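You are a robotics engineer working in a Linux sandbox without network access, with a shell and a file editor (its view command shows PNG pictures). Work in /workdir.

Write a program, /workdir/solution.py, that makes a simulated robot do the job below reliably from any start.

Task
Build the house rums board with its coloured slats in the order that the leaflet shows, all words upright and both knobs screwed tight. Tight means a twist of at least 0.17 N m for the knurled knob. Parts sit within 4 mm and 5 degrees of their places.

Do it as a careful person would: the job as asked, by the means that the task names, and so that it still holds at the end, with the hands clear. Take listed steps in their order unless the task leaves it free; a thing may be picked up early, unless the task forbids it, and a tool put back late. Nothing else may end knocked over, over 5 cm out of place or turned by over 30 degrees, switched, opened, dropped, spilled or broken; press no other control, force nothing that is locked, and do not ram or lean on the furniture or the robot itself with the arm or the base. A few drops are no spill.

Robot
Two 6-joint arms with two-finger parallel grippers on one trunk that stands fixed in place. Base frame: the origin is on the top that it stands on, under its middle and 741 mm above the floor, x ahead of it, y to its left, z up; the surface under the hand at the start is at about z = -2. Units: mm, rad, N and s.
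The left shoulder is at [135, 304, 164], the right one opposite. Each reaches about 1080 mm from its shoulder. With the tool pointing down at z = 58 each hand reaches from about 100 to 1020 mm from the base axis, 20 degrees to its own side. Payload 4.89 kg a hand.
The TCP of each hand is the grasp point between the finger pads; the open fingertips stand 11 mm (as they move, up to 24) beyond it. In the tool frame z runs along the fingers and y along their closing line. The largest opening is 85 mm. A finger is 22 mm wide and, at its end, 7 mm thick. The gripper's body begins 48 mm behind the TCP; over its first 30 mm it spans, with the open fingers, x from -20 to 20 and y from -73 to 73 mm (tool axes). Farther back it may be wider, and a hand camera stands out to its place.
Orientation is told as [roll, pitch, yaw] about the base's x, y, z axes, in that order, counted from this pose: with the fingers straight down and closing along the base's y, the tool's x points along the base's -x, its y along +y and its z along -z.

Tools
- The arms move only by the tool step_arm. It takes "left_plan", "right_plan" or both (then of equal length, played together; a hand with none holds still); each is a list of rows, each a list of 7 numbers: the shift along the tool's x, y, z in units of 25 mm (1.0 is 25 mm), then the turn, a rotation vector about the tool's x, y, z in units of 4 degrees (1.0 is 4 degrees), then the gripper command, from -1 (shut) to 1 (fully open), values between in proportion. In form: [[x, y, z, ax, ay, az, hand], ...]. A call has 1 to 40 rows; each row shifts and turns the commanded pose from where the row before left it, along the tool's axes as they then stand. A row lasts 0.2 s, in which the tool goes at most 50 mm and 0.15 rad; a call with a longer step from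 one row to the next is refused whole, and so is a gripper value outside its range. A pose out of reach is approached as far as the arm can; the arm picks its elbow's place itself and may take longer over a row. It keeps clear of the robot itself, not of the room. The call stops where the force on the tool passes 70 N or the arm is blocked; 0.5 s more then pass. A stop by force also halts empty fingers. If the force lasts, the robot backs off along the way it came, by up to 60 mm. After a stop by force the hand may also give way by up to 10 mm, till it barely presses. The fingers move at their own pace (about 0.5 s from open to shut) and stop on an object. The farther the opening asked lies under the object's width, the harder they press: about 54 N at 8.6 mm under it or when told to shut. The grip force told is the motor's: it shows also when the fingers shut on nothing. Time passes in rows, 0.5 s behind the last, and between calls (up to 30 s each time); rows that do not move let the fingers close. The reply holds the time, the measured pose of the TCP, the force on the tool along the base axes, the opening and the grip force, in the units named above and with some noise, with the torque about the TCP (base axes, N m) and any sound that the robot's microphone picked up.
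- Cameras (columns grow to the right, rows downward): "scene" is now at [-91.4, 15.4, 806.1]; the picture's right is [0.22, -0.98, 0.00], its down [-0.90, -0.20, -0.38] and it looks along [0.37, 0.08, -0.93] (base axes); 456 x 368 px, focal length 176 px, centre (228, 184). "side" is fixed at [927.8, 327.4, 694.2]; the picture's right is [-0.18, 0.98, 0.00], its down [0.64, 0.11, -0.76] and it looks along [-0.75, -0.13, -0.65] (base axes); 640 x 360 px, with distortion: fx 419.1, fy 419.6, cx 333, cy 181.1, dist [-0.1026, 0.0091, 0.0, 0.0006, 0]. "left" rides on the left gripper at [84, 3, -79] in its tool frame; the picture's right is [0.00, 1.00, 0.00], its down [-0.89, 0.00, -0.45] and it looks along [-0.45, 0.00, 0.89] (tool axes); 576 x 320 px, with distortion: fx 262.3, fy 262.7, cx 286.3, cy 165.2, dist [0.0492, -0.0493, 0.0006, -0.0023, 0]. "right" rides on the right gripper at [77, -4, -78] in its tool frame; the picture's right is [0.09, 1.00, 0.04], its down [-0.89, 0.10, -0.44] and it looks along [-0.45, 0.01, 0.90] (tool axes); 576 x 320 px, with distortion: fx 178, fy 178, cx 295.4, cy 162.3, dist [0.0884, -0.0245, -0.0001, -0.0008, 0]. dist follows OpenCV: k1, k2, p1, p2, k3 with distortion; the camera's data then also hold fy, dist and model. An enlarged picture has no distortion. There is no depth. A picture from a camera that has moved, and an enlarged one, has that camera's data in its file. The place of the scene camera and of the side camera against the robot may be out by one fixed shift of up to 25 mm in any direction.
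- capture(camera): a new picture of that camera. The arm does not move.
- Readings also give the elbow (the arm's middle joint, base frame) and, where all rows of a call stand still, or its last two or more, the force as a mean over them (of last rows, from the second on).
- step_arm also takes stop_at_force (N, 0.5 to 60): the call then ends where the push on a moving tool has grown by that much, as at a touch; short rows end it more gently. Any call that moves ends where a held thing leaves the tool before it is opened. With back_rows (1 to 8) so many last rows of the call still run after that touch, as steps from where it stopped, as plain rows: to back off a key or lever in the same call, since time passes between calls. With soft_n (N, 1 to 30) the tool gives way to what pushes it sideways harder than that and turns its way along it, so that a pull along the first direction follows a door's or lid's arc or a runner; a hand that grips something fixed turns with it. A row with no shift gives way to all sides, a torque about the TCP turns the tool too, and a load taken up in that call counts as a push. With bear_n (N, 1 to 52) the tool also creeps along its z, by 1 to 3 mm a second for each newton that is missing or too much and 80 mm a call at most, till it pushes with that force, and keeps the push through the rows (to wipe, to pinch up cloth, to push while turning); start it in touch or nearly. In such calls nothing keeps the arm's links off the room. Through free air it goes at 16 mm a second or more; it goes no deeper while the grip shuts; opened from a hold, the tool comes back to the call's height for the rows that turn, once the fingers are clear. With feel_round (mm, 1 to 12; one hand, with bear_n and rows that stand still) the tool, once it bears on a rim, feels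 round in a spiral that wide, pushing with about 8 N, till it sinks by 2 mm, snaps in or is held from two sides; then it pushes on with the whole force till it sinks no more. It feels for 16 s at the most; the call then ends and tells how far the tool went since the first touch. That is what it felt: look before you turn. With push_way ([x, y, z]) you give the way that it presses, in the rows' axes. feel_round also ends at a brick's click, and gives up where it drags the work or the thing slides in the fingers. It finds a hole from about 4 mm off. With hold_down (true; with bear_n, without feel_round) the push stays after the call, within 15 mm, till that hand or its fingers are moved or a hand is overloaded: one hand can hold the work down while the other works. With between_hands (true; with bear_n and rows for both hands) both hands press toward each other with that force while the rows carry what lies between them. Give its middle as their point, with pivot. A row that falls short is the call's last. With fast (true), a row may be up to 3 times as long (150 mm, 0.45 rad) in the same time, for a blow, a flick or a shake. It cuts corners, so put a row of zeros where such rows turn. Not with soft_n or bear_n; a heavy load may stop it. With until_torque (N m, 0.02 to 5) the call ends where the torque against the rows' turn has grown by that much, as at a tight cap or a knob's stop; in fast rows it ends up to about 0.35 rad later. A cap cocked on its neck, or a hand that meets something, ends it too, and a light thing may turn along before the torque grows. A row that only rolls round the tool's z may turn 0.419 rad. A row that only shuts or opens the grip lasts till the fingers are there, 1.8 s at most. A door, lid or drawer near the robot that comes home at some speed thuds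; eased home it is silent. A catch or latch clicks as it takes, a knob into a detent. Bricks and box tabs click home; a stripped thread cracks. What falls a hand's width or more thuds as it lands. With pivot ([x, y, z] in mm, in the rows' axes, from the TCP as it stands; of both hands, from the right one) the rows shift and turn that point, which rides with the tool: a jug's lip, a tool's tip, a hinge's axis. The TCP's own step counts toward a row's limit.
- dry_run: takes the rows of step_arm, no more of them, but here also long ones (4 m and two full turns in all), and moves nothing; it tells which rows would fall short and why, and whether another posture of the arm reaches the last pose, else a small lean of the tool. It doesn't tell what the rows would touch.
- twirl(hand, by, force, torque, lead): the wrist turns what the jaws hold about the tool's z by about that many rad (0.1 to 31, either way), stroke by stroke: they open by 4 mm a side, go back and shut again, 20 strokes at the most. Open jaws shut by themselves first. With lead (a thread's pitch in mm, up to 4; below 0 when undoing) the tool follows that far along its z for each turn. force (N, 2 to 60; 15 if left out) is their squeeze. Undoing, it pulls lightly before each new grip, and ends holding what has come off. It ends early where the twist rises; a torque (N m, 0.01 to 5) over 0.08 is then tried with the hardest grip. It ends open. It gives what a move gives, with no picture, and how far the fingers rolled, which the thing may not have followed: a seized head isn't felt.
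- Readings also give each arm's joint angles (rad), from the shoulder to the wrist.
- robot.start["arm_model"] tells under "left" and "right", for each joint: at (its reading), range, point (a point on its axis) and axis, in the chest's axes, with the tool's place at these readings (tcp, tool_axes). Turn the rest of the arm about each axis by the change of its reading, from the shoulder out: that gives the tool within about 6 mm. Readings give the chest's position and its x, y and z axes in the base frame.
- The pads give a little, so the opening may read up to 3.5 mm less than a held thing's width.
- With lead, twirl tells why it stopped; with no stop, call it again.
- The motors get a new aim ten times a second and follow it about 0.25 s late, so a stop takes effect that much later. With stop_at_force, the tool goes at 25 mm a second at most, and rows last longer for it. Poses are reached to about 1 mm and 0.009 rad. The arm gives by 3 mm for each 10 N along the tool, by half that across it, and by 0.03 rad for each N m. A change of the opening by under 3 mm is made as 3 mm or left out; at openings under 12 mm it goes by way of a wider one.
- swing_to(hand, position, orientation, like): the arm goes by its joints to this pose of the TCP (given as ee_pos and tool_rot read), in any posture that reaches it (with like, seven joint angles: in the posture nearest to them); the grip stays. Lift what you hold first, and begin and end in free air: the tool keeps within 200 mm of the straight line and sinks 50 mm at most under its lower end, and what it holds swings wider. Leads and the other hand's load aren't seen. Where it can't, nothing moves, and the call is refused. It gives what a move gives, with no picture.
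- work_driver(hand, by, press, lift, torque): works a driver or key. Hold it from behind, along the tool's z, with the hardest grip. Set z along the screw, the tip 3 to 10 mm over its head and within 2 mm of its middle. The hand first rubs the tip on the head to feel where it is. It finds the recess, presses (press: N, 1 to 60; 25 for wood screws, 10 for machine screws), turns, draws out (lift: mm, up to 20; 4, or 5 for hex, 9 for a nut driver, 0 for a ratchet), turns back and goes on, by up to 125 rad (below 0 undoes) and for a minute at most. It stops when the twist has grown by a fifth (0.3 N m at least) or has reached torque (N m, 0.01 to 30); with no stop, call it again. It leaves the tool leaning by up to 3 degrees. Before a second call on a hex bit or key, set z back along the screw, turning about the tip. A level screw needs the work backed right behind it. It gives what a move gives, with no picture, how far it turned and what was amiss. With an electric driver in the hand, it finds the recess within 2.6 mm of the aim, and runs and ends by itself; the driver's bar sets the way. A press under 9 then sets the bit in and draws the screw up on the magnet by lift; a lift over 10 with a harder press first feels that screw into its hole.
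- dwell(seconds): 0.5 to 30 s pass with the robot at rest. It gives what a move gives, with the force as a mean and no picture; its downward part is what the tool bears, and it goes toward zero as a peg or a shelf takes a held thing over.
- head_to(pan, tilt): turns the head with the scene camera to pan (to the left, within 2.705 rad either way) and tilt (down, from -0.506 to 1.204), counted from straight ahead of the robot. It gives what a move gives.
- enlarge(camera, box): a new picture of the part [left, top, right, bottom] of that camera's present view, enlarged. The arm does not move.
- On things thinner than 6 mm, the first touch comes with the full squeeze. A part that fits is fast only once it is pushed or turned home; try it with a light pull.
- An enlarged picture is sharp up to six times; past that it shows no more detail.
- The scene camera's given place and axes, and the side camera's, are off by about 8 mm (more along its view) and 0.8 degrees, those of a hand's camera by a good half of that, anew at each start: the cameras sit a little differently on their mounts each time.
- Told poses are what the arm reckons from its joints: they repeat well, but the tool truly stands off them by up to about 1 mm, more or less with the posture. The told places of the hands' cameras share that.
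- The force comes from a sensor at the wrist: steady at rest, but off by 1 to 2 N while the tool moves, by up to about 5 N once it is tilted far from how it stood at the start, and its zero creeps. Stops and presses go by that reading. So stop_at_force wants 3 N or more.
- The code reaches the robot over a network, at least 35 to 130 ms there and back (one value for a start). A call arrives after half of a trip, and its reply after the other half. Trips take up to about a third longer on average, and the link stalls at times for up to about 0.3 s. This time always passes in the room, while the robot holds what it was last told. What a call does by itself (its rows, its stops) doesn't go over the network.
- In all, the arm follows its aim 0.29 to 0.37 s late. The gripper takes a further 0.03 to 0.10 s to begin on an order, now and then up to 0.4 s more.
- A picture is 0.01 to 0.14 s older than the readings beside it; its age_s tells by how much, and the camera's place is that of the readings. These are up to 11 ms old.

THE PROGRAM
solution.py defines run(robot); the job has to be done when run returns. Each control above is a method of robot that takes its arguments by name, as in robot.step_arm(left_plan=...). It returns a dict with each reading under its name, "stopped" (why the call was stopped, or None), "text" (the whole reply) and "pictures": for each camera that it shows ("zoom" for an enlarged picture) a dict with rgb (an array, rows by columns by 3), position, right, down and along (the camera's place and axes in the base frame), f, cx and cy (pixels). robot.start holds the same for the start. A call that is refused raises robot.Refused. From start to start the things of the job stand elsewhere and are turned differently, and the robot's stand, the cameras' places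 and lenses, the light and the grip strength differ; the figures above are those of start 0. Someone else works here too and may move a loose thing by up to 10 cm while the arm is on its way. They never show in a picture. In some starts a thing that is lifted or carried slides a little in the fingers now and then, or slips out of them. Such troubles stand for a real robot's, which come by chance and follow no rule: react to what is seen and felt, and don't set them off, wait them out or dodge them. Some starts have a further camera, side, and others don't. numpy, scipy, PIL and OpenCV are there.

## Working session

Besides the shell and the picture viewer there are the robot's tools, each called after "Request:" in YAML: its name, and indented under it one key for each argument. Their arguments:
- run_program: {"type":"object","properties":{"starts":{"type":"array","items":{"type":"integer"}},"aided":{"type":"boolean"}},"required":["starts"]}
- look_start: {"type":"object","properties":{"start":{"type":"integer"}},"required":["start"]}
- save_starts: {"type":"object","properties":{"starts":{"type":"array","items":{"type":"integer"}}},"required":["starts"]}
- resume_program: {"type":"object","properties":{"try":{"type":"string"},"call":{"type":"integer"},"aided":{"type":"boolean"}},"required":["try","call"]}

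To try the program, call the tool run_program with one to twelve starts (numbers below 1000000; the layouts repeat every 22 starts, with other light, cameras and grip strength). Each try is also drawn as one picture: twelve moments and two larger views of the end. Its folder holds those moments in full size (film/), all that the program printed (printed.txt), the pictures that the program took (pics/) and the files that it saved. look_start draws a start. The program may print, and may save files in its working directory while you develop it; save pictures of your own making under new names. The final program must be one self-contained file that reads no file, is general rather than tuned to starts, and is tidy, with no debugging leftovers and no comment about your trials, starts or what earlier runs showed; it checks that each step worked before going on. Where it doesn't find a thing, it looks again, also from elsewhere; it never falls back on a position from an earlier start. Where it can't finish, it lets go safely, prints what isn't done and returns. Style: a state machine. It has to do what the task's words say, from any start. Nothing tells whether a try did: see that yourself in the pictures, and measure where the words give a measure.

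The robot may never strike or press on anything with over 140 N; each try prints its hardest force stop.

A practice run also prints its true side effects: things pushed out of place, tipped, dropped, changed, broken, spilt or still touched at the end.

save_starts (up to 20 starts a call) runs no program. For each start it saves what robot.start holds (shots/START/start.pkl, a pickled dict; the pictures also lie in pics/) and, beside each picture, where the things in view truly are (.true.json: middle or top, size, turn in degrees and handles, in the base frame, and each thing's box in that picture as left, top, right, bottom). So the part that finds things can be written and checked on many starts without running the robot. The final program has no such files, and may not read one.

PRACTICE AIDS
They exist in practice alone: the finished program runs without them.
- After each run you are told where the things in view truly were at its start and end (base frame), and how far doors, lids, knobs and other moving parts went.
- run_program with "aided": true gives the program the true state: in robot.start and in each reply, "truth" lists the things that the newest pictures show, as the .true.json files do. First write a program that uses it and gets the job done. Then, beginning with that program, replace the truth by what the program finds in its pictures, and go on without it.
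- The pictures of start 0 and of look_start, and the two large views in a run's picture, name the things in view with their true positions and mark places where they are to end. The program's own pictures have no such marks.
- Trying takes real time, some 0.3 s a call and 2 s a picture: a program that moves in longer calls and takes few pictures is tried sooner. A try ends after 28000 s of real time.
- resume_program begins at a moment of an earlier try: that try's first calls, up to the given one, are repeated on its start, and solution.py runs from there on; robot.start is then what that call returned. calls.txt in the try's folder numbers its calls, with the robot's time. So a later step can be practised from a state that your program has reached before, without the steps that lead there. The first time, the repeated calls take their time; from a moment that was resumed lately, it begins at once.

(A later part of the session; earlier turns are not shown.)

```bash
cd /workdir && cat dev/src/10_geometry.py dev/src/20_parts.py dev/src/30_camera.py
```

```text
"""Builds the house rums board: two posts, five slats in the leaflet's order, the rail, two knobs.

Every part is a small solid model whose edges are matched to the pictures. The head camera gives
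the rough places, the hand cameras the exact ones. One arm works at a time while the other stands
upright, out of the way. The job itself is the state machine in class Job. Units: mm, rad, N.
"""
import itertools
from collections import Counter, namedtuple
from contextlib import suppress
from copy import copy

import cv2
import numpy as np
from scipy import ndimage
from scipy.optimize import linear_sum_assignment
from scipy.spatial.distance import cdist
from scipy.spatial.transform import Rotation

# ------------------------------------------------------------------------------------ geometry

X, Y, Z = np.eye(3)
DOWN = np.diag([-1.0, 1.0, -1.0])       # the tool's axes with the fingers straight down
CUBE_TURNS = Rotation.create_group("O").as_matrix().round()


def first(items):
    return items[0]


def turn(vector):
    return Rotation.from_rotvec(vector).as_matrix()


def turn_vector(matrix):
    return Rotation.from_matrix(matrix).as_rotvec()


def heading(angle):
    return np.array([np.cos(angle), np.sin(angle), 0.0])


def bearing(vector):
    return np.arctan2(vector[1], vector[0])


def wrap(angle):
    return (angle + np.pi) % (2 * np.pi) - np.pi


def length(vectors):
    return np.linalg.norm(vectors, axis=-1)


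def unit(vectors):
    return vectors / np.maximum(length(vectors), 1e-9)[..., None]


def level(vector):
    return vector * [1, 1, 0]


class Pose:
    """A place p and axes R (columns). pose @ other chains poses, pose(points) maps points."""

    def __init__(self, p=(0, 0, 0), R=np.eye(3)):
        self.p, self.R = np.array(p, float), np.array(R, float)

    def __matmul__(self, other):
        return Pose(self(other.p), self.R @ other.R)

    def __call__(self, points):
        return np.asarray(points, float) @ self.R.T + self.p

    def inverse(self):
        return Pose(-self.R.T @ self.p, self.R.T)

    def shifted(self, vector):
        return Pose(self.p + vector, self.R)

    def turned(self, vector, about):
        rotation = turn(vector)
        return Pose(about + rotation @ (self.p - about), rotation @ self.R)

    def toward(self, other, share):
        return Pose(self.p + share * (other.p - self.p),
                    self.R @ turn(share * turn_vector(self.R.T @ other.R)))

    def angle_to(self, other):
        return length(turn_vector(self.R.T @ other.R))

    @property
    def yaw(self):
        return bearing(self.R[:, 0])


def upright(place, yaw=0.0):
    return Pose(place, turn(yaw * Z))


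def fingers_down(place, yaw=0.0, lean=0.0):
    """A pose of the tool. It leans about the line along which the fingers close."""
    return Pose(place, turn(yaw * Z) @ turn(lean * Y) @ DOWN)


class Box:
    """A solid block between two corners, given in the axes of a pose."""

    def __init__(self, pose, low, high):
        low, high = np.array(low, float), np.array(high, float)
        self.inward = (pose @ Pose((low + high) / 2)).inverse()
        self.half = abs(high - low) / 2

    @property
    def corners(self):
        return self.inward.inverse()(self.half * list(itertools.product((-1, 1), repeat=3)))

    def distance(self, points):
        beyond = abs(self.inward(points)) - self.half
        return length(np.maximum(beyond, 0)) + np.minimum(beyond.max(-1), 0)

    def hides(self, points, eye):
        """Which of the points the block hides from the eye; those on its near faces stay seen."""
        start = self.inward(eye)
        ray = self.inward(points) - start
        ray[abs(ray) < 1e-9] = 1e-9
        a, b = (0.15 - self.half - start) / ray, (self.half - 0.15 - start) / ray
        enter, leave = np.minimum(a, b).max(-1), np.maximum(a, b).min(-1)
        return (enter < leave) & (enter < 1) & (leave > 0)


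def clearance(balls, boxes):
    """How far each ball, a centre and a radius, is from the nearest block."""
    return np.min([box.distance(balls[:, :3]) for box in boxes], 0) - balls[:, 3]


def spacing(balls, others):
    """How far each ball is from the nearest of the others."""
    return (cdist(balls[:, :3], others[:, :3]) - others[:, 3]).min(1) - balls[:, 3]


# --------------------------------------------------------------------------------------- parts
# Measures of a kit of size 1. A part's origin is the middle of its underside.

FOOT_HEIGHT, SOCKET_PLACE, SOCKET_FLOOR = 41.1, 83.7, 7.6
POST_HEIGHT, STUD_TOP, STUD_PLACE = 182.0, 221.0, -3.8
SLAT_LENGTH, SLAT_THICKNESS, SLAT_HEIGHT = 156.7, 7.0, 29.3
SLOT_PITCH, SLOT_FLOOR, POST_PITCH = 43.0, 6.5, 71.0
RAIL_HEIGHT, KNOB_HEIGHT, KNOB_WIDTH = 29.3, 18.8, 24.0


def rectangle(x_size, y_size, z, x=0.0, y=0.0):
    signs = np.array([(-1, -1, 0), (1, -1, 0), (1, 1, 0), (-1, 1, 0), (-1, -1, 0)])
    return signs * [x_size / 2, y_size / 2, 0] + [x, y, z]


def circle(radius, z, x=0.0, count=16):
    return np.array([radius * heading(angle) + [x, 0, z] for angle in np.linspace(0, 2 * np.pi, count + 1)])


def prism(top):
    """The edges of the body under a closed outline."""
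    return [top, level(top), *np.stack([top, level(top)], 1)[1:]]


def block(x_size, y_size, z_size):
    return (-x_size / 2, -y_size / 2, 0), (x_size / 2, y_size / 2, z_size)


class Shape:
    """A model: blocks that fill it, points along its sharp edges, and its round bodies.

    sure is the share of its outline that a picture must bear out for it to count as seen.
    """

    def __init__(self, blocks, lines, rounds=(), sure=0.5):
        self.blocks, self.rounds = np.array(blocks, float), [np.vstack(rings) for rings in rounds]
        self.points, self.tangents = self.dotted(lines)
        self.bounds = np.array([*self.blocks, *((body.min(0), body.max(0)) for body in self.rounds)])
        self.low, self.high = self.bounds.min((0, 1)), self.bounds.max((0, 1))
        self.core = np.array([self.blocks.min((0, 1)), self.blocks.max((0, 1))])
        self.axis = Z if rounds else X      # its length, or that of its thread
        self.sure = sure

    @property
    def lookalikes(self):
        """The turns after which it fills about the same room."""
        if self is KNOB:
            return [turn(angle * X) for angle in (0, np.pi)] + [turn(way) for way in circle(np.pi / 2, 0, count=12)]
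        return [axes for axes in CUBE_TURNS if self.axis @ axes @ self.axis]

    @staticmethod
    def dotted(lines):
        points, tangents = [np.zeros((0, 3))], [np.zeros((0, 3))]
        for line in lines:
            for a, b in itertools.pairwise(np.array(line, float)):
                count = int(np.clip(length(b - a) / 2.5, 1, 30))
                points.append(a + np.outer(np.arange(count) + 0.5, b - a) / count)
                tangents.append(np.tile(unit(b - a), (count, 1)))
        return np.vstack(points), np.vstack(tangents)


def board_shape(size, marks=(), sure=0.5):
    return Shape([block(*size)], [*prism(rectangle(*size)), *marks], sure=sure)


def post_shape():
    """The groove faces +x and widens at the top."""
    def section(groove, floor, z):
        half = [(-11.5, 10.75), (11.5, 10.75), (11.5, groove), (floor, groove)]
        return np.array([(x, y, z) for x, y in half] + [(x, -y, z) for x, y in half[::-1]] + [(*half[0], z)])

    bottom, neck, top = section(4.1, 3.5, 0), section(4.1, 3.5, POST_HEIGHT - 10), section(6.2, 2.3, POST_HEIGHT)
    edges = [(bottom[index], (neck if index in (2, 5) else top)[index]) for index in (0, 1, 2, 5, 6, 7)]
    blocks = [(bottom[7], (2.3, *top[0, 1:])), ((-11.5, 4.1, 0), top[1]), ((-11.5, -4.1, 0), top[6])]
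    stud = [circle(radius, z, STUD_PLACE) for radius, z in ((2.85, POST_HEIGHT), (2.85, STUD_TOP - 1), (2, STUD_TOP))]
    return Shape(blocks, [bottom, top, *edges], [stud])


def knob_shape():
    dome = [circle(12.25 * np.cos(angle), 13.9 + (KNOB_HEIGHT - 14.1) * np.sin(angle), count=40)
            for angle in np.linspace(0, 1.4, 6)]
    underside = [circle(radius, 0, count=48) for radius in (8.2, 4.2)]
    return Shape([block(17, 17, 13.9)], [dome[0], *underside], [[circle(12.25, 4.3, count=40), *dome]])


FOOT = board_shape((244.8, 94.0, FOOT_HEIGHT),
                   [rectangle(24.5, 22.5, FOOT_HEIGHT, side * SOCKET_PLACE) for side in (-1, 1)])
RAIL = board_shape((207.4, 25.4, RAIL_HEIGHT),
                   [circle(5.3, RAIL_HEIGHT, side * (SOCKET_PLACE - STUD_PLACE)) for side in (-1, 1)], sure=0.55)
SLAT = board_shape((SLAT_LENGTH, SLAT_THICKNESS, SLAT_HEIGHT), sure=0.65)
SLAT_BLOCK = board_shape((176.2, 211.4, 15.5))
POST_BLOCK = board_shape((70.5, 137.0, 35.2))
SLOTS = Shape(SLAT_BLOCK.blocks, [rectangle(160, 8, 15.5, 0, row * SLOT_PITCH) for row in range(-2, 3)])
SOCKETS = Shape(POST_BLOCK.blocks, [rectangle(24.5, 22.5, 35.2, 0, side * POST_PITCH / 2) for side in (-1, 1)])
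POST, KNOB = post_shape(), knob_shape()

# The leaflet leans back. SHEET maps its printed side, from the middle of the lower edge on.
SHEET = Pose(R=turn(np.radians(61) * X))
LEAFLET = Shape([((-210, 0, -4), (210, 303, 0))], [rectangle(420, 303, 0, 0, 151.5), rectangle(137, 52, 0, 125.5, 46)])

# The rims of the open finger pads as the hand's camera sees them, in the tool's axes.
PAD_RIMS = np.array([[(-8, 42.5, 9.2), (8, 42.5, 9.2)], [(11, 43, 6.85), (11, 48.5, 6.85)],
                     [(13.4, 42.5, 4), (13.4, 42.5, -22)], [(-9.75, 42.5, 4), (-9.75, 42.5, -22)]])
PADS = Shape([block(1, 1, 1)], [*PAD_RIMS, *PAD_RIMS * [1, -1, 1]])


class Part:
    """A thing on the table. It moves with its holder, which is another part or an arm."""

    def __init__(self, name, shape, size, pose=Pose(), holder=None):
        self.name, self.shape, self.size = name, shape, size
        self.local, self.holder = pose, holder
        self.haunts = []        # poses from which it has been taken, or to which it was to go
        self.decoys = []        # places where it seemed to be, but wasn't

    @property
    def pose(self):
        return self.holder.pose @ self.local if self.holder else self.local

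    @pose.setter
    def pose(self, pose):
        self.local = self.holder.pose.inverse() @ pose if self.holder else pose

    def give_to(self, holder):
        pose, self.holder = self.pose, holder
        self.pose = pose

    def at(self, points):
        return self.pose(self.size * points)

    @property
    def middle(self):
        return self.at(self.shape.core.mean(0))

    @property
    def up(self):
        """That one of its own axes, with its sign, which points up most."""
        axis = np.argmax(abs(self.pose.R[2]))
        return np.sign(self.pose.R[2, axis]) * np.eye(3)[axis]

    @property
    def tilt(self):
        """The turn that would make its upper face level."""
        return np.cross(self.pose.R @ self.up, Z)

    @property
    def top(self):
        """The plane of its upper face."""
        low, high = self.shape.core
        return Pose(self.at((low + high + self.up * (high - low)) / 2), turn(-self.tilt))

    @property
    def corners(self):
        return Box(self.pose, self.size * self.shape.low, self.size * self.shape.high).corners

    @property
    def hulls(self):
        return [Box(self.pose, low, high) for low, high in self.size * self.shape.bounds]

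    @property
    def solids(self):
        return [Box(self.pose, low, high) for low, high in self.size * self.shape.blocks]

    @property
    def skin(self):
        """Some points all over the part, in its own axes."""
        return self.size * self.shape.points[::5]

    @property
    def flesh(self):
        """Some points within the part."""
        low, high = self.shape.core
        return self.at(low + (high - low) * list(itertools.product((0.08, 0.2, 0.5, 0.8, 0.92), repeat=3)))

    def spun(self, axes):
        """Its pose if it were turned about its middle, to these axes within its own."""
        return Pose(self.middle, self.pose.R @ axes) @ Pose(-self.size * self.shape.core.mean(0))

    def lay(self, axes, height):
        """Turns the part to the axes, and brings its lowest corner to the height."""
        self.pose = self.spun(self.pose.R.T @ axes)
        self.pose = self.pose.shifted((height - self.corners[:, 2].min()) * Z)

    def outline(self, picture):
        """Points and tangents, in the model's axes, of the edges and of the round bodies' rims."""
        rims = []
        for body in self.shape.rounds:
            order = cv2.convexHull(picture.project(self.at(body)).astype(np.float32), returnPoints=False).ravel()
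            rims.append(body[[*order, order[0]]])
        points, tangents = Shape.dotted(rims)
        return np.vstack([self.shape.points, points]), np.vstack([self.shape.tangents, tangents])

    def freedom(self, spread, frame=None):
        """For a fit: the part may shift and turn, in the frame's axes, by about these six amounts."""
        frame = frame or Pose(self.middle)
        relative = frame.inverse() @ self.pose

        def apply(values):
            self.pose = frame @ Pose(values[:3], turn(values[3:])) @ relative
        return apply, spread


# ------------------------------------------------------------------------------------ pictures

def sample(image, pixels):
    """The image's values at pixel places of any shape (..., 2); zero outside."""
    pixels = np.asarray(pixels, np.float32) - np.float32(0.5)
    grid = pixels.reshape(pixels.shape[0], -1, 2)
    values = cv2.remap(image, grid, None, cv2.INTER_LINEAR)
    return values.reshape(pixels.shape[:-1] + image.shape[2:])


def shades(rgb, blur):
    """Logarithmic lightness, warmth and greenness: their steps don't depend on the light."""
    red, green, blue = cv2.split(np.log(cv2.GaussianBlur(rgb.astype(np.float32), (0, 0), blur) + 14))
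    return cv2.merge([(red + green + blue) / 3, red - blue, green - (red + blue) / 2])


def camera_pose(data):
    axes = np.column_stack([data["right"], data["down"], data["along"]])
    return Pose(data["position"], Rotation.from_matrix(axes).as_matrix())


class Picture:
    """A picture with its lens and place. error is the camera's own six numbers of misplacement."""

    def __init__(self, data, error, covers=()):
        self.rgb = np.ascontiguousarray(data["rgb"])
        self.size = np.array(self.rgb.shape[1::-1])
        self.told = camera_pose(data)
        self.error = error
        self.covers = list(covers)
        self.focal = np.array([data["f"], data.get("fy", data["f"])])
        self.centre = np.array([data["cx"], data["cy"]])
        self.distortion = data.get("dist")
        self.weights = np.ones(self.rgb.shape[:2], np.float32)      # of the edges that it shows
        self._slopes = None

    @property
    def pose(self):
        return self.told @ Pose(self.error[:3], turn(self.error[3:]))

    def shift(self, vector):
        """Corrects the camera's place, for all of its pictures."""
        self.error[:3] += self.told.R.T @ vector

    def project(self, points):
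        local = self.pose.inverse()(points)
        flat = local[..., :2] / np.maximum(local[..., 2:], 1.0)
        if self.distortion is not None:
            k1, k2, p1, p2, k3 = self.distortion
            widest = 1.1 * length(self.size / 2 / self.focal)
            x, y = np.moveaxis(flat / np.maximum(length(flat) / widest, 1)[..., None], -1, 0)
            r = x * x + y * y
            flat = flat * (1 + r * (k1 + r * (k2 + r * k3)))[..., None] + np.stack(
                [2 * p1 * x * y + p2 * (r + 2 * x * x), p1 * (r + 2 * y * y) + 2 * p2 * x * y], -1)
        return self.centre + self.focal * flat

    def pixels_per_mm(self, points):
        return self.focal[0] / np.maximum(self.pose.inverse()(points)[..., 2], 1.0)

    def shows(self, points, solids=(), margin=4):
        pixels = self.project(points)
        seen = ((pixels > margin) & (pixels < self.size - margin)).all(-1)
        for solid in itertools.chain(self.covers, solids):
            seen &= ~solid.hides(points, self.pose.p)
        return seen

    @property
    def slopes(self):
        """Gradients of the shades along the columns and the rows."""
        if self._slopes is None:
            image = shades(self.rgb, 0.9)
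            image[..., 1:] = 1.6 * cv2.GaussianBlur(image[..., 1:], (0, 0), 0.9)
            self._slopes = [cv2.Sobel(image, -1, *axis, scale=1 / 8) for axis in ((1, 0), (0, 1))]
        return self._slopes

    @property
    def tints(self):
        """The shades against that of the table, which fills most of a wide view. Lightness counts half."""
        image = shades(self.rgb, 0.8)
        return (image - np.median(image, (0, 1))) * np.float32([0.5, 1, 1])

    def shades_at(self, points):
        return sample(shades(self.rgb, 0.6), self.project(points))

    def shade_of(self, points):
        return np.median(self.shades_at(points), 0)


class Camera:
    """The head's camera, or that of an arm."""

    def __init__(self, robot, name, arm=None):
        self.robot, self.name, self.arm = robot, name, arm
        self.error = np.zeros(6)
        self.data = robot.capture(camera=name)["pictures"][name]
        self.mount = arm.pose.inverse() @ camera_pose(self.data) if arm else None

    def _picture(self, data):
        return Picture(data, self.error, self.arm.hand_solids() + self.arm.partner.hand_solids() if self.arm else ())

    def capture(self):
        self.data = self.robot.capture(camera=self.name)["pictures"][self.name]
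        return self._picture(self.data)

    def _frame(self, points, margin, most):
        """The corners of the part of the present view that holds the points."""
        view = Picture(self.data, self.error)
        if self.arm:
            view.told = self.arm.pose @ self.mount
        pixels = np.clip(view.project(points), 0, view.size)
        border = margin * view.pixels_per_mm(points).mean()
        low, high = pixels.min(0) - border, pixels.max(0) + border
        half = view.size / 2 * np.clip(((high - low) / view.size).max(), 1 / most, 1)
        middle = np.clip((low + high) / 2, half, view.size - half)
        return middle - half, middle + half

    def _enlarge(self, low, high):
        box = [float(value) for value in (*low, *high)]
        return self.robot.enlarge(camera=self.name, box=box)["pictures"]["zoom"]

    def close_up(self, points, margin=10.0):
        """A picture enlarged so that it just holds the points, with a margin in mm."""
        low, high = self._frame(points, margin, 6)
        if high[0] - low[0] > 0.85 * self.data["rgb"].shape[1]:
            return self.capture()
        return self._picture(self._enlarge(low, high))

    def finger_view(self):
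        """A picture of the open fingers, placed in the tool's axes."""
        view = self.close_up(self.arm.pose(PADS.points))
        view.told, view.covers = self.arm.pose.inverse() @ view.told, []
        return view

    def mosaic(self, points):
        """One large picture of the points, joined from four enlarged ones."""
        whole = self.capture()
        low, high = self._frame(points, 0, 3)
        zoom = 1.9 * whole.size[0] / (high - low)[0]
        size = tuple(int(value) for value in zoom * (high - low))
        data = dict(self.data, f=zoom * whole.focal[0])
        data["cx"], data["cy"] = zoom * (whole.centre - low)

        def laid_out(source, image):
            k = data["f"] / source["f"]
            shift = [data[c] - 0.5 - k * (source[c] - 0.5) for c in ("cx", "cy")]
            matrix = np.array([[k, 0, shift[0]], [0, k, shift[1]]])
            return cv2.warpAffine(image.astype(np.float32), matrix, size, borderMode=cv2.BORDER_REPLICATE)

        backdrop = laid_out(self.data, whole.rgb)
        total, weights = 1e-3 * backdrop, 1e-3
        for corner in itertools.product((0, 0.47), repeat=2):
            start = low + corner * (high - low)
            tile = self._enlarge(start, start + 0.53 * (high - low))
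            inner = np.pad(np.ones(np.array(tile["rgb"].shape[:2]) - 4), 2)
            weight = laid_out(tile, np.minimum(ndimage.distance_transform_edt(inner), 30))[..., None]
            image = laid_out(tile, tile["rgb"])
            light, own = (cv2.blur((part + 5) * (weight > 0), (81, 81)) + 1e-3 for part in (backdrop, image))
            total, weights = total + weight * image * light / own, weights + weight
        return self._picture(dict(data, rgb=np.clip(total / weights, 0, 255).astype(np.uint8)))
```

```bash
cd /workdir && cat dev/src/40_fit.py dev/src/60_arm.py
```

```text
# ------------------------------------------------------------------- matching models to pictures

GRAIN = 0.012           # slope of the shades that noise and wood grain stay under


def numbers_freedom(array, spread):
    """For a fit: the array's numbers may change by about these amounts."""
    start = array.copy()

    def apply(values):
        array[:] = start + values
    return apply, spread


class Match:
    """The edges that a picture shows near those points of a part's outline that are in view."""

    def __init__(self, part, picture, solids, reach):
        self.part, self.picture = part, picture
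        points, tangents = part.outline(picture)
        facing = ~np.any([solid.hides(part.at(points), picture.pose.p) for solid in part.solids], 0)
        seen = facing & picture.shows(part.at(points), solids)
        self.facing, self.points = facing.sum(), points[seen]
        self.pixels = picture.project(part.at(self.points))
        along = unit(picture.project(part.at(self.points + 0.1 * tangents[seen])) - self.pixels)
        self.normals = along @ np.array([[0, 1], [-1, 0]])
        scale = np.median(picture.pixels_per_mm(part.at(points)))
        self.strokes = np.stack([self.pixels + way * scale * along for way in (-4, 4)], 1)
        self.tolerance = np.clip(0.5 * scale, 1.5, 4)
        self.reach = int(np.clip(reach * scale, 2.7 * self.tolerance, 40))
        self.noise = np.hypot(0.4, 0.15 * picture.pixels_per_mm(part.at(self.points)))
        self.offsets, self.merits = np.zeros((2, len(self.points), 4))
        if len(self.points):
            self._find_edges(along)

    def _find_edges(self, along):
        steps = np.arange(-self.reach - 1, self.reach + 2)
        places = (self.pixels[:, None, None] + steps[:, None, None] * self.normals[:, None, None]
                  + np.array([-2, 0, 2])[:, None] * along[:, None, None])
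        slopes = np.stack([sample(slope, places).mean(2) for slope in self.picture.slopes], -1)
        across, lengthwise = (length(np.einsum("nsck,nk->nsc", slopes, way)) for way in (self.normals, along))
        before, here, after = across[:, :-2], across[:, 1:-1], across[:, 2:]
        offsets = steps[1:-1] + (after - before) / np.maximum(4 * here - 2 * before - 2 * after, 1e-9)
        merits = ((here > before) & (here >= after)) * here ** 2 / (here ** 2 + GRAIN ** 2 + 3 * lengthwise[:, 1:-1] ** 2)
        merits *= np.sqrt(here / (here.max(1, keepdims=True) + 1e-9)) * sample(self.picture.weights, places[:, 1:-1, 1])
        best = np.argsort(-merits, 1)[:, :4]
        self.offsets = np.clip(np.take_along_axis(offsets, best, 1), -99, 99)
        self.merits = np.take_along_axis(merits, best, 1)

    def shifts(self):
        """How far the points have moved across the outline since they were matched, in pixels."""
        return ((self.picture.project(self.part.at(self.points)) - self.pixels) * self.normals).sum(-1)

    @property
    def hits(self):
        """How many of the points lie on an edge."""
        return (self.merits * np.exp(-(self.offsets / self.tolerance) ** 2 / 2)).max(1).sum()


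def fit(parts, pictures, freedoms, others=(), reaches=(6, 3, 2)):
    """Changes what is free till the parts' outlines lie on the pictures' edges. Reaches are in mm."""
    spread = np.concatenate([spread for _, spread in freedoms]).astype(float)
    splits = np.cumsum([len(spread) for _, spread in freedoms])[:-1]
    basis = np.diag(spread)[:, spread > 0]

    def apply(values):
        for (change, _), own in zip(freedoms, np.split(basis @ values, splits)):
            change(own)

    def shifts(values):
        apply(values)
        return np.concatenate([match.shifts() for match in matches])

    units = np.eye(basis.shape[1])
    values = np.zeros(len(units))
    for reach in reaches:
        solids = [solid for part in {*parts, *others} for solid in part.solids]
        matches = [Match(part, picture, solids, reach) for part in parts for picture in pictures]
        offsets, merits = (np.vstack([getattr(match, name) for match in matches]) for name in ("offsets", "merits"))
        widest = np.concatenate([np.full(len(match.points), match.reach / 2) for match in matches])
        noise = np.concatenate([match.noise for match in matches])
        # Points on one edge share their errors, so a match counts as a dozen measures at most.
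        worth = np.concatenate([np.full(len(match.points), 12 / max(len(match.points), 100)) for match in matches])
        rates = np.column_stack([shifts(values + 0.01 * way) / 0.01 for way in units])
        step = np.zeros(len(units))
        for share in np.linspace(1, 0, 10):
            blur = widest ** share * (2 * noise) ** (1 - share)
            pulls = merits * np.exp(-((offsets - (rates @ step)[:, None]) / blur[:, None]) ** 2 / 2)
            pull = pulls.sum(1) + 1e-9
            weighted = rates.T * worth * pull / (pull + 0.2) / (blur / 2) ** 2
            step = np.linalg.solve(weighted @ rates + units, weighted @ ((pulls * offsets).sum(1) / pull) - values)
        values += step
        apply(values)


def finger_depth(views):
    """By how much the camera sees its hand's fingers too far along the tool."""
    pads, tries = Part("pads", PADS, np.ones(1)), []
    for depth in range(-24, 25, 6):
        pads.pose = Pose(depth * Z)
        fit([pads], views, [pads.freedom((0, 0, 5, 0, 0, 0))], reaches=(3, 2, 1))
        tries.append((sum(Match(pads, view, [], 0).hits for view in views), pads.pose.p[2]))
    return max(tries)[1]


def scan(part, picture, plane, extent, cell, poses, solids=()):
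    """Slides the part's edges that lie in a plane over it. Returns the best (score, pose) pairs."""
    half = np.round(np.array(extent) / cell).astype(int)
    columns, rows = np.meshgrid(np.arange(-half[0], half[0] + 1), np.arange(-half[1], half[1] + 1))
    places = plane(cell * np.stack([columns, rows, 0 * rows], -1))
    pixels = picture.project(places)
    image = sample(shades(picture.rgb, np.clip(0.6 * cell * picture.pixels_per_mm(plane.p), 0.7, 9)), pixels)
    open_view = np.ones(picture.rgb.shape[:2], np.float32)
    for solid in itertools.chain(picture.covers, solids):
        if picture.pose.inverse()(solid.corners)[:, 2].min() > 5:
            cv2.fillConvexPoly(open_view, cv2.convexHull(picture.project(solid.corners).astype(np.int32)), 0)
    inside = ndimage.binary_erosion(sample(open_view, pixels) > 0.99, iterations=2) * sample(picture.weights, pixels)
    a, b = (cv2.Sobel(image, -1, *axis, scale=1 / 8) * np.float32([0.8, 1.6, 1.6]) for axis in ((1, 0), (0, 1)))
    energy = (a * a + b * b).sum(-1) + (2.5 * GRAIN) ** 2
    fields = [(inside * field.sum(-1) / energy).astype(np.float32) for field in (b * b - a * a, -2 * a * b)]
    best, which = np.full(rows.shape, -1.0), np.zeros(rows.shape, int)
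    for index, pose in enumerate(poses):
        relative = plane.inverse() @ pose
        points, tangents = relative(part.size * part.shape.points), part.shape.tangents @ relative.R.T
        flat = (abs(points[:, 2]) < 1) & (abs(tangents[:, 2]) < 0.5)
        cells = np.round(points[flat, :2] / cell).astype(int)
        low = np.minimum(cells.min(0), 0)
        angles = 2 * np.arctan2(tangents[flat, 1], tangents[flat, 0])
        score = 0
        for field, weights in zip(fields, (np.cos(angles), np.sin(angles))):
            kernel = np.zeros((np.maximum(cells.max(0), 0) - low + 1)[::-1], np.float32)
            np.add.at(kernel, tuple((cells - low).T[::-1]), weights / len(cells))
            score = score + cv2.filter2D(field, -1, kernel, anchor=(-low).tolist(), borderType=cv2.BORDER_CONSTANT)
        which[score > best] = index
        best = np.maximum(best, score)
    peaks = np.flatnonzero(best == ndimage.maximum_filter(best, 7))
    peaks = peaks[np.argsort(-best.flat[peaks])[:6]]
    return [(best.flat[peak], poses[which.flat[peak]].shifted(places.reshape(-1, 3)[peak] - plane.p)) for peak in peaks]


# ---------------------------------------------------------------------------------------- arms

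UPPER_ARM, FOREARM, WRIST, SIDE_OFFSET, TOOL_LENGTH = 425.0, 392.0, 100.0, 134.0, 242.0
STRETCH = UPPER_ARM + FOREARM - 12
WRIST_RANGES = (2.3, 1.2, 2.95)
FINGERTIP = 24.0        # how far the shut fingers stand beyond the TCP
FULL_OPENING = 85.0
FINGER_ROOM = 19.0      # by how much the fingers open wider than the part
SKYLINE = 285.0         # nothing on the table is higher


class Setback(Exception):
    """A step did not work as planned."""


def hand_balls(pose, opening, load=()):
    """Balls that fill the gripper, and the points of its load, which are given in the tool's axes."""
    back = 11 * (opening / FULL_OPENING) ** 2
    finger = [(-6, 4, 19 - back, 5), (6, 4, 19 - back, 5), (0, 7, -5, 12), (0, 18, -32, 19)]
    balls = [(x, side * (opening / 2 + y), z, r) for x, y, z, r in finger for side in (-1, 1)]
    balls += [(0, y, -68, 21) for y in (-48, -20, 20, 48)]
    balls += [(0, 0, z, 41) for z in (-135, -170, -205, -242)]
    balls += [(-44, y, z, 16) for y in (-6, 6) for z in (-99, -120)]
    balls += [(80, 0, -104, 22), (52, 0, -118, 12)]
    balls = np.vstack([balls, np.pad(np.reshape(load, (-1, 3)), ((0, 0), (0, 1)))])
    return np.column_stack([pose(balls[:, :3]), balls[:, 3]])


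class Arm:
    """One arm. Its polar coordinates are the wrist's azimuth, radius and height, and its three angles."""

    def __init__(self, robot, side):
        self.robot, self.side = robot, side
        self.sign = 1 if side == "right" else -1
        self.reply = robot.start
        self.base = np.add(robot.start["arm_model"][side]["point"][0], robot.start["chest position"])
        self.aim = self.pose
        self.opening = FULL_OPENING
        self.load = self.hold = None        # the part in the fingers, and the grip on it
        self.rest = self.from_polar([1.9 * self.sign, 190, 738, 0, 0, 0])
        self.parked = False
        self.partner = None
        self.camera = Camera(robot, side, self)

    def reading(self, name):
        return np.array(self.reply[f"{self.side}_{name}"], float)

    @property
    def pose(self):
        return Pose(self.reading("ee_pos"), Rotation.from_euler("xyz", self.reading("tool_rot")).as_matrix() @ DOWN)

    @property
    def width(self):
        return float(self.reading("width"))

    # The arm's shape.

    def polar(self, pose):
        x, y, height = pose(-TOOL_LENGTH * Z) - self.base
        radius = np.sqrt(max(x * x + y * y - SIDE_OFFSET ** 2, 1.0))
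        azimuth = wrap(np.arctan2(y, x) - self.sign * np.arctan2(SIDE_OFFSET, radius))
        angles = Rotation.from_matrix(turn(-azimuth * Z) @ pose.R @ DOWN).as_euler("YXZ")
        return np.array([azimuth, radius, height, *angles])

    def from_polar(self, polar):
        azimuth, radius, height, *angles = polar
        wrist = Pose((radius, self.sign * SIDE_OFFSET, height), Rotation.from_euler("YXZ", angles).as_matrix() @ DOWN)
        return upright(self.base, azimuth) @ wrist @ Pose(TOOL_LENGTH * Z)

    @staticmethod
    def forearm_end(polar):
        return np.array([polar[1], 0, polar[2]]) - WRIST * turn(polar[3] * Y) @ X

    def spans(self, pose):
        polar = self.polar(pose)
        return polar[1] > 130 and length(self.forearm_end(polar)) < STRETCH and all(abs(polar[3:]) < WRIST_RANGES)

    def link_balls(self, pose):
        """Balls that fill the arm's five links, from its column to the wrist."""
        polar = self.polar(pose)
        end = self.forearm_end(polar)
        bend = (UPPER_ARM ** 2 + length(end) ** 2 - FOREARM ** 2) / (2 * UPPER_ARM * length(end))
        elbow = UPPER_ARM * turn(-np.arccos(np.clip(bend, -1, 1)) * Y) @ unit(end)
        side = self.sign * SIDE_OFFSET * Y
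        wrist = side + (polar[1], 0, polar[2])
        starts = [-150 * Z, side, elbow, end - 0.1 * side, wrist + 1.15 * (end + side - wrist)]
        centres = np.linspace(starts, [0 * Z, elbow + side, end, end + side, wrist], 9, axis=1)
        return np.dstack([upright(self.base, polar[0])(centres), np.outer((62, 62, 45, 43, 43), np.ones(9))])

    def own_gaps(self, pose, balls):
        """How far the balls are from the arm's column, upper arm and forearm."""
        return spacing(balls, np.vstack(self.link_balls(pose)[:3]))

    def balls(self, pose, opening):
        return np.vstack([hand_balls(pose, opening), *self.link_balls(pose)])

    def hand_solids(self):
        """Blocks around what the hand's own camera sees of the gripper."""
        half = self.width / 2
        tip = FINGERTIP - 11 * (self.width / FULL_OPENING) ** 2
        solids = [Box(self.pose, (-22, -45, -110), (22, 45, -48))]
        for side in (-1, 1):
            solids += [Box(self.pose, (-13, side * (half - 1.5), tip - 45), (13, side * (half + 16), tip)),
                       Box(self.pose, (-20, side * (half - 1.5), -90), (20, side * (half + 42), tip - 36)),
                       Box(self.pose, (-21, side * half / 2, -90), (21, side * 76, tip - 52))]
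        return solids

    def solids(self):
        """Blocks around the whole arm."""
        pose = self.pose
        return self.hand_solids() + [Box(Pose(centre, pose.R), [-radius] * 3, [radius] * 3)
                                     for *centre, radius in self.balls(pose, self.width) if radius > 15]

    @property
    def load_points(self):
        return self.load.local(self.load.skin) if self.load else ()

    # Ways through the air.

    def route(self, start, goal, load=(), floor=SKYLINE, wide=False):
        """Poses that lead up till hand and load are above the floor, round to over the goal, and down to it."""
        def deficit(pose):
            balls = hand_balls(pose, 0, load)
            return max(0, floor - (balls[:, 2] - balls[:, 3]).min())

        def is_upright(polar):
            return polar[1] < 200 and polar[2] > 720

        def way_up(pose):
            """The wide way leads out from under the shoulder, and away from the upper arm. A stretched arm draws in."""
            polar, rise = self.polar(pose), deficit(pose)
            x, _, z = self.forearm_end(polar)
            early = late = 0
            if wide and rise:
                early = max(0, 135 - ((pose(load) - self.base) @ heading(polar[0])).min())
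                late = max(early, 380 - polar[1])
            straight = np.clip(np.sqrt(max(STRETCH ** 2 - x * x, 0)) - z, 0, rise)
            late = min(late, np.sqrt(max(STRETCH ** 2 - (z + rise) ** 2, 0)) - x)
            return [polar + (0, *shift, 0, 0, 0) for shift in ((0, 0), (early, 0), (early, straight), (late, rise))]

        out, back = way_up(start), way_up(goal)
        spot = [np.array([other[0], *end[1:5], (end[5] + other[5]) / 2])    # upright, the arm turns on the spot
                for end, other in ((out[-1], back[-1]), (back[-1], out[-1])) if is_upright(end)]
        poses = []
        for leg, (a, b) in enumerate(itertools.pairwise([*out, *spot, *back[::-1]])):
            azimuth, radius, height, *angles = abs(b - a)
            way = length([azimuth * (max(a[1], b[1]) + 50), radius, height])
            count = int(np.ceil(max(way / 42, abs((b - a)[[0, 5]].sum()) / 0.135, azimuth / 0.12,
                                    length(angles[:2]) / 0.1, angles[2] / 0.2)))
            stretch = [self.from_polar(polar) for polar in np.linspace(a, b, count + 1)[1:]]
            aloft = 3 <= leg <= 3 + len(spot)
            poses += [pose.shifted(deficit(pose) * Z) for pose in stretch] if aloft else stretch
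        if len(load) and not wide and any(self.own_gaps(pose, hand_balls(pose, 0, load)).min() < 28 for pose in poses):
            return self.route(start, goal, load, floor, wide=True)
        return [*poses[:-1], goal]

    def _rows(self, poses):
        rows, last = [], self.aim
        for pose in poses:
            step = last.inverse() @ pose
            row = [*step.p / 25, *np.degrees(turn_vector(step.R)) / 4, 2 * self.opening / FULL_OPENING - 1]
            rows.append([float(value) for value in row])
            last = pose
        return rows

    def can_follow(self, route, *further):
        poses = [*route[::-1 - len(route) // 36][::-1], *further]
        return "short" not in self.robot.dry_run(**{f"{self.side}_plan": self._rows(poses)})["text"]

    # Moves.

    def _step(self, poses, **options):
        self.parked = False
        self.reply = self.robot.step_arm(**{f"{self.side}_plan": self._rows(poses)}, **options)
        return self.reply["stopped"]

    def follow(self, corners, step=45.0, angle=0.14, **options):
        """Moves through the poses, by that much a row at most. Returns why it stopped early, or None."""
        poses = [self.aim]
        for corner in corners:
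            start = poses[-1]
            count = int(max(length(corner.p - start.p) / step, start.angle_to(corner) / angle) + 0.99)
            poses += [start.toward(corner, (index + 1) / count) for index in range(count)]
        for batch in (poses[index:index + 40] for index in range(1, len(poses), 40)):
            goal, stopped = batch[-1], self._step(batch, **options)
            if stopped or length(self.pose.p - goal.p) > 5 or self.pose.angle_to(goal) > 0.05:
                steady = self.aim.angle_to(goal) < 0.02 and self.aim.angle_to(self.pose) < 0.02
                self.aim = Pose(self.pose.p, self.aim.R if steady else self.pose.R)
                return stopped or "out of reach"
            self.aim = goal.toward(self.pose, 0.3)
        return None

    def move(self, *corners, **options):
        stopped = self.follow(corners, **options)
        if stopped:
            raise Setback(f"the {self.side} arm: {stopped}")

    def travel(self, goal, floor=SKYLINE):
        self.move(*self.route(self.aim, goal, self.load_points, floor))

    def feel(self, *corners, force=5, step=5.0):
        """Moves slowly through the poses. Returns whether it touched something on the way."""
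        stopped = self.follow(corners, step, stop_at_force=force)
        if stopped and "force" not in stopped:
            raise Setback(f"the {self.side} arm: {stopped}")
        return bool(stopped)

    def rise(self, height, step=6.0):
        self.move(self.aim.shifted(height * Z), step=step)

    def let_go(self):
        self.grip(min(self.width + FINGER_ROOM, FULL_OPENING))
        self.load = None

    def grip(self, opening):
        self.opening = opening
        self._step([self.aim])
        return self.width

    def twirl(self, **options):
        self.reply = self.robot.twirl(hand=self.side, **options)
        self.aim, self.opening = self.pose, self.width
        return self.reply["stopped"]

    def bear(self, depth, angle=0.0):
        """Leans along the tool on what it holds fast, and turns it clockwise. Returns the torque at rest."""
        goal = self.aim @ Pose(depth * Z, turn(angle * Z))
        stopped = self._step([self.aim.toward(goal, 0.5), goal, goal])
        self.aim = self.pose if stopped else goal
        if stopped:
            raise Setback(f"the {self.side} arm: {stopped}")
        return self.reading("moment")[2]

    def park(self):
        if not self.parked:
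            self.travel(self.rest)
            self.parked = True
```

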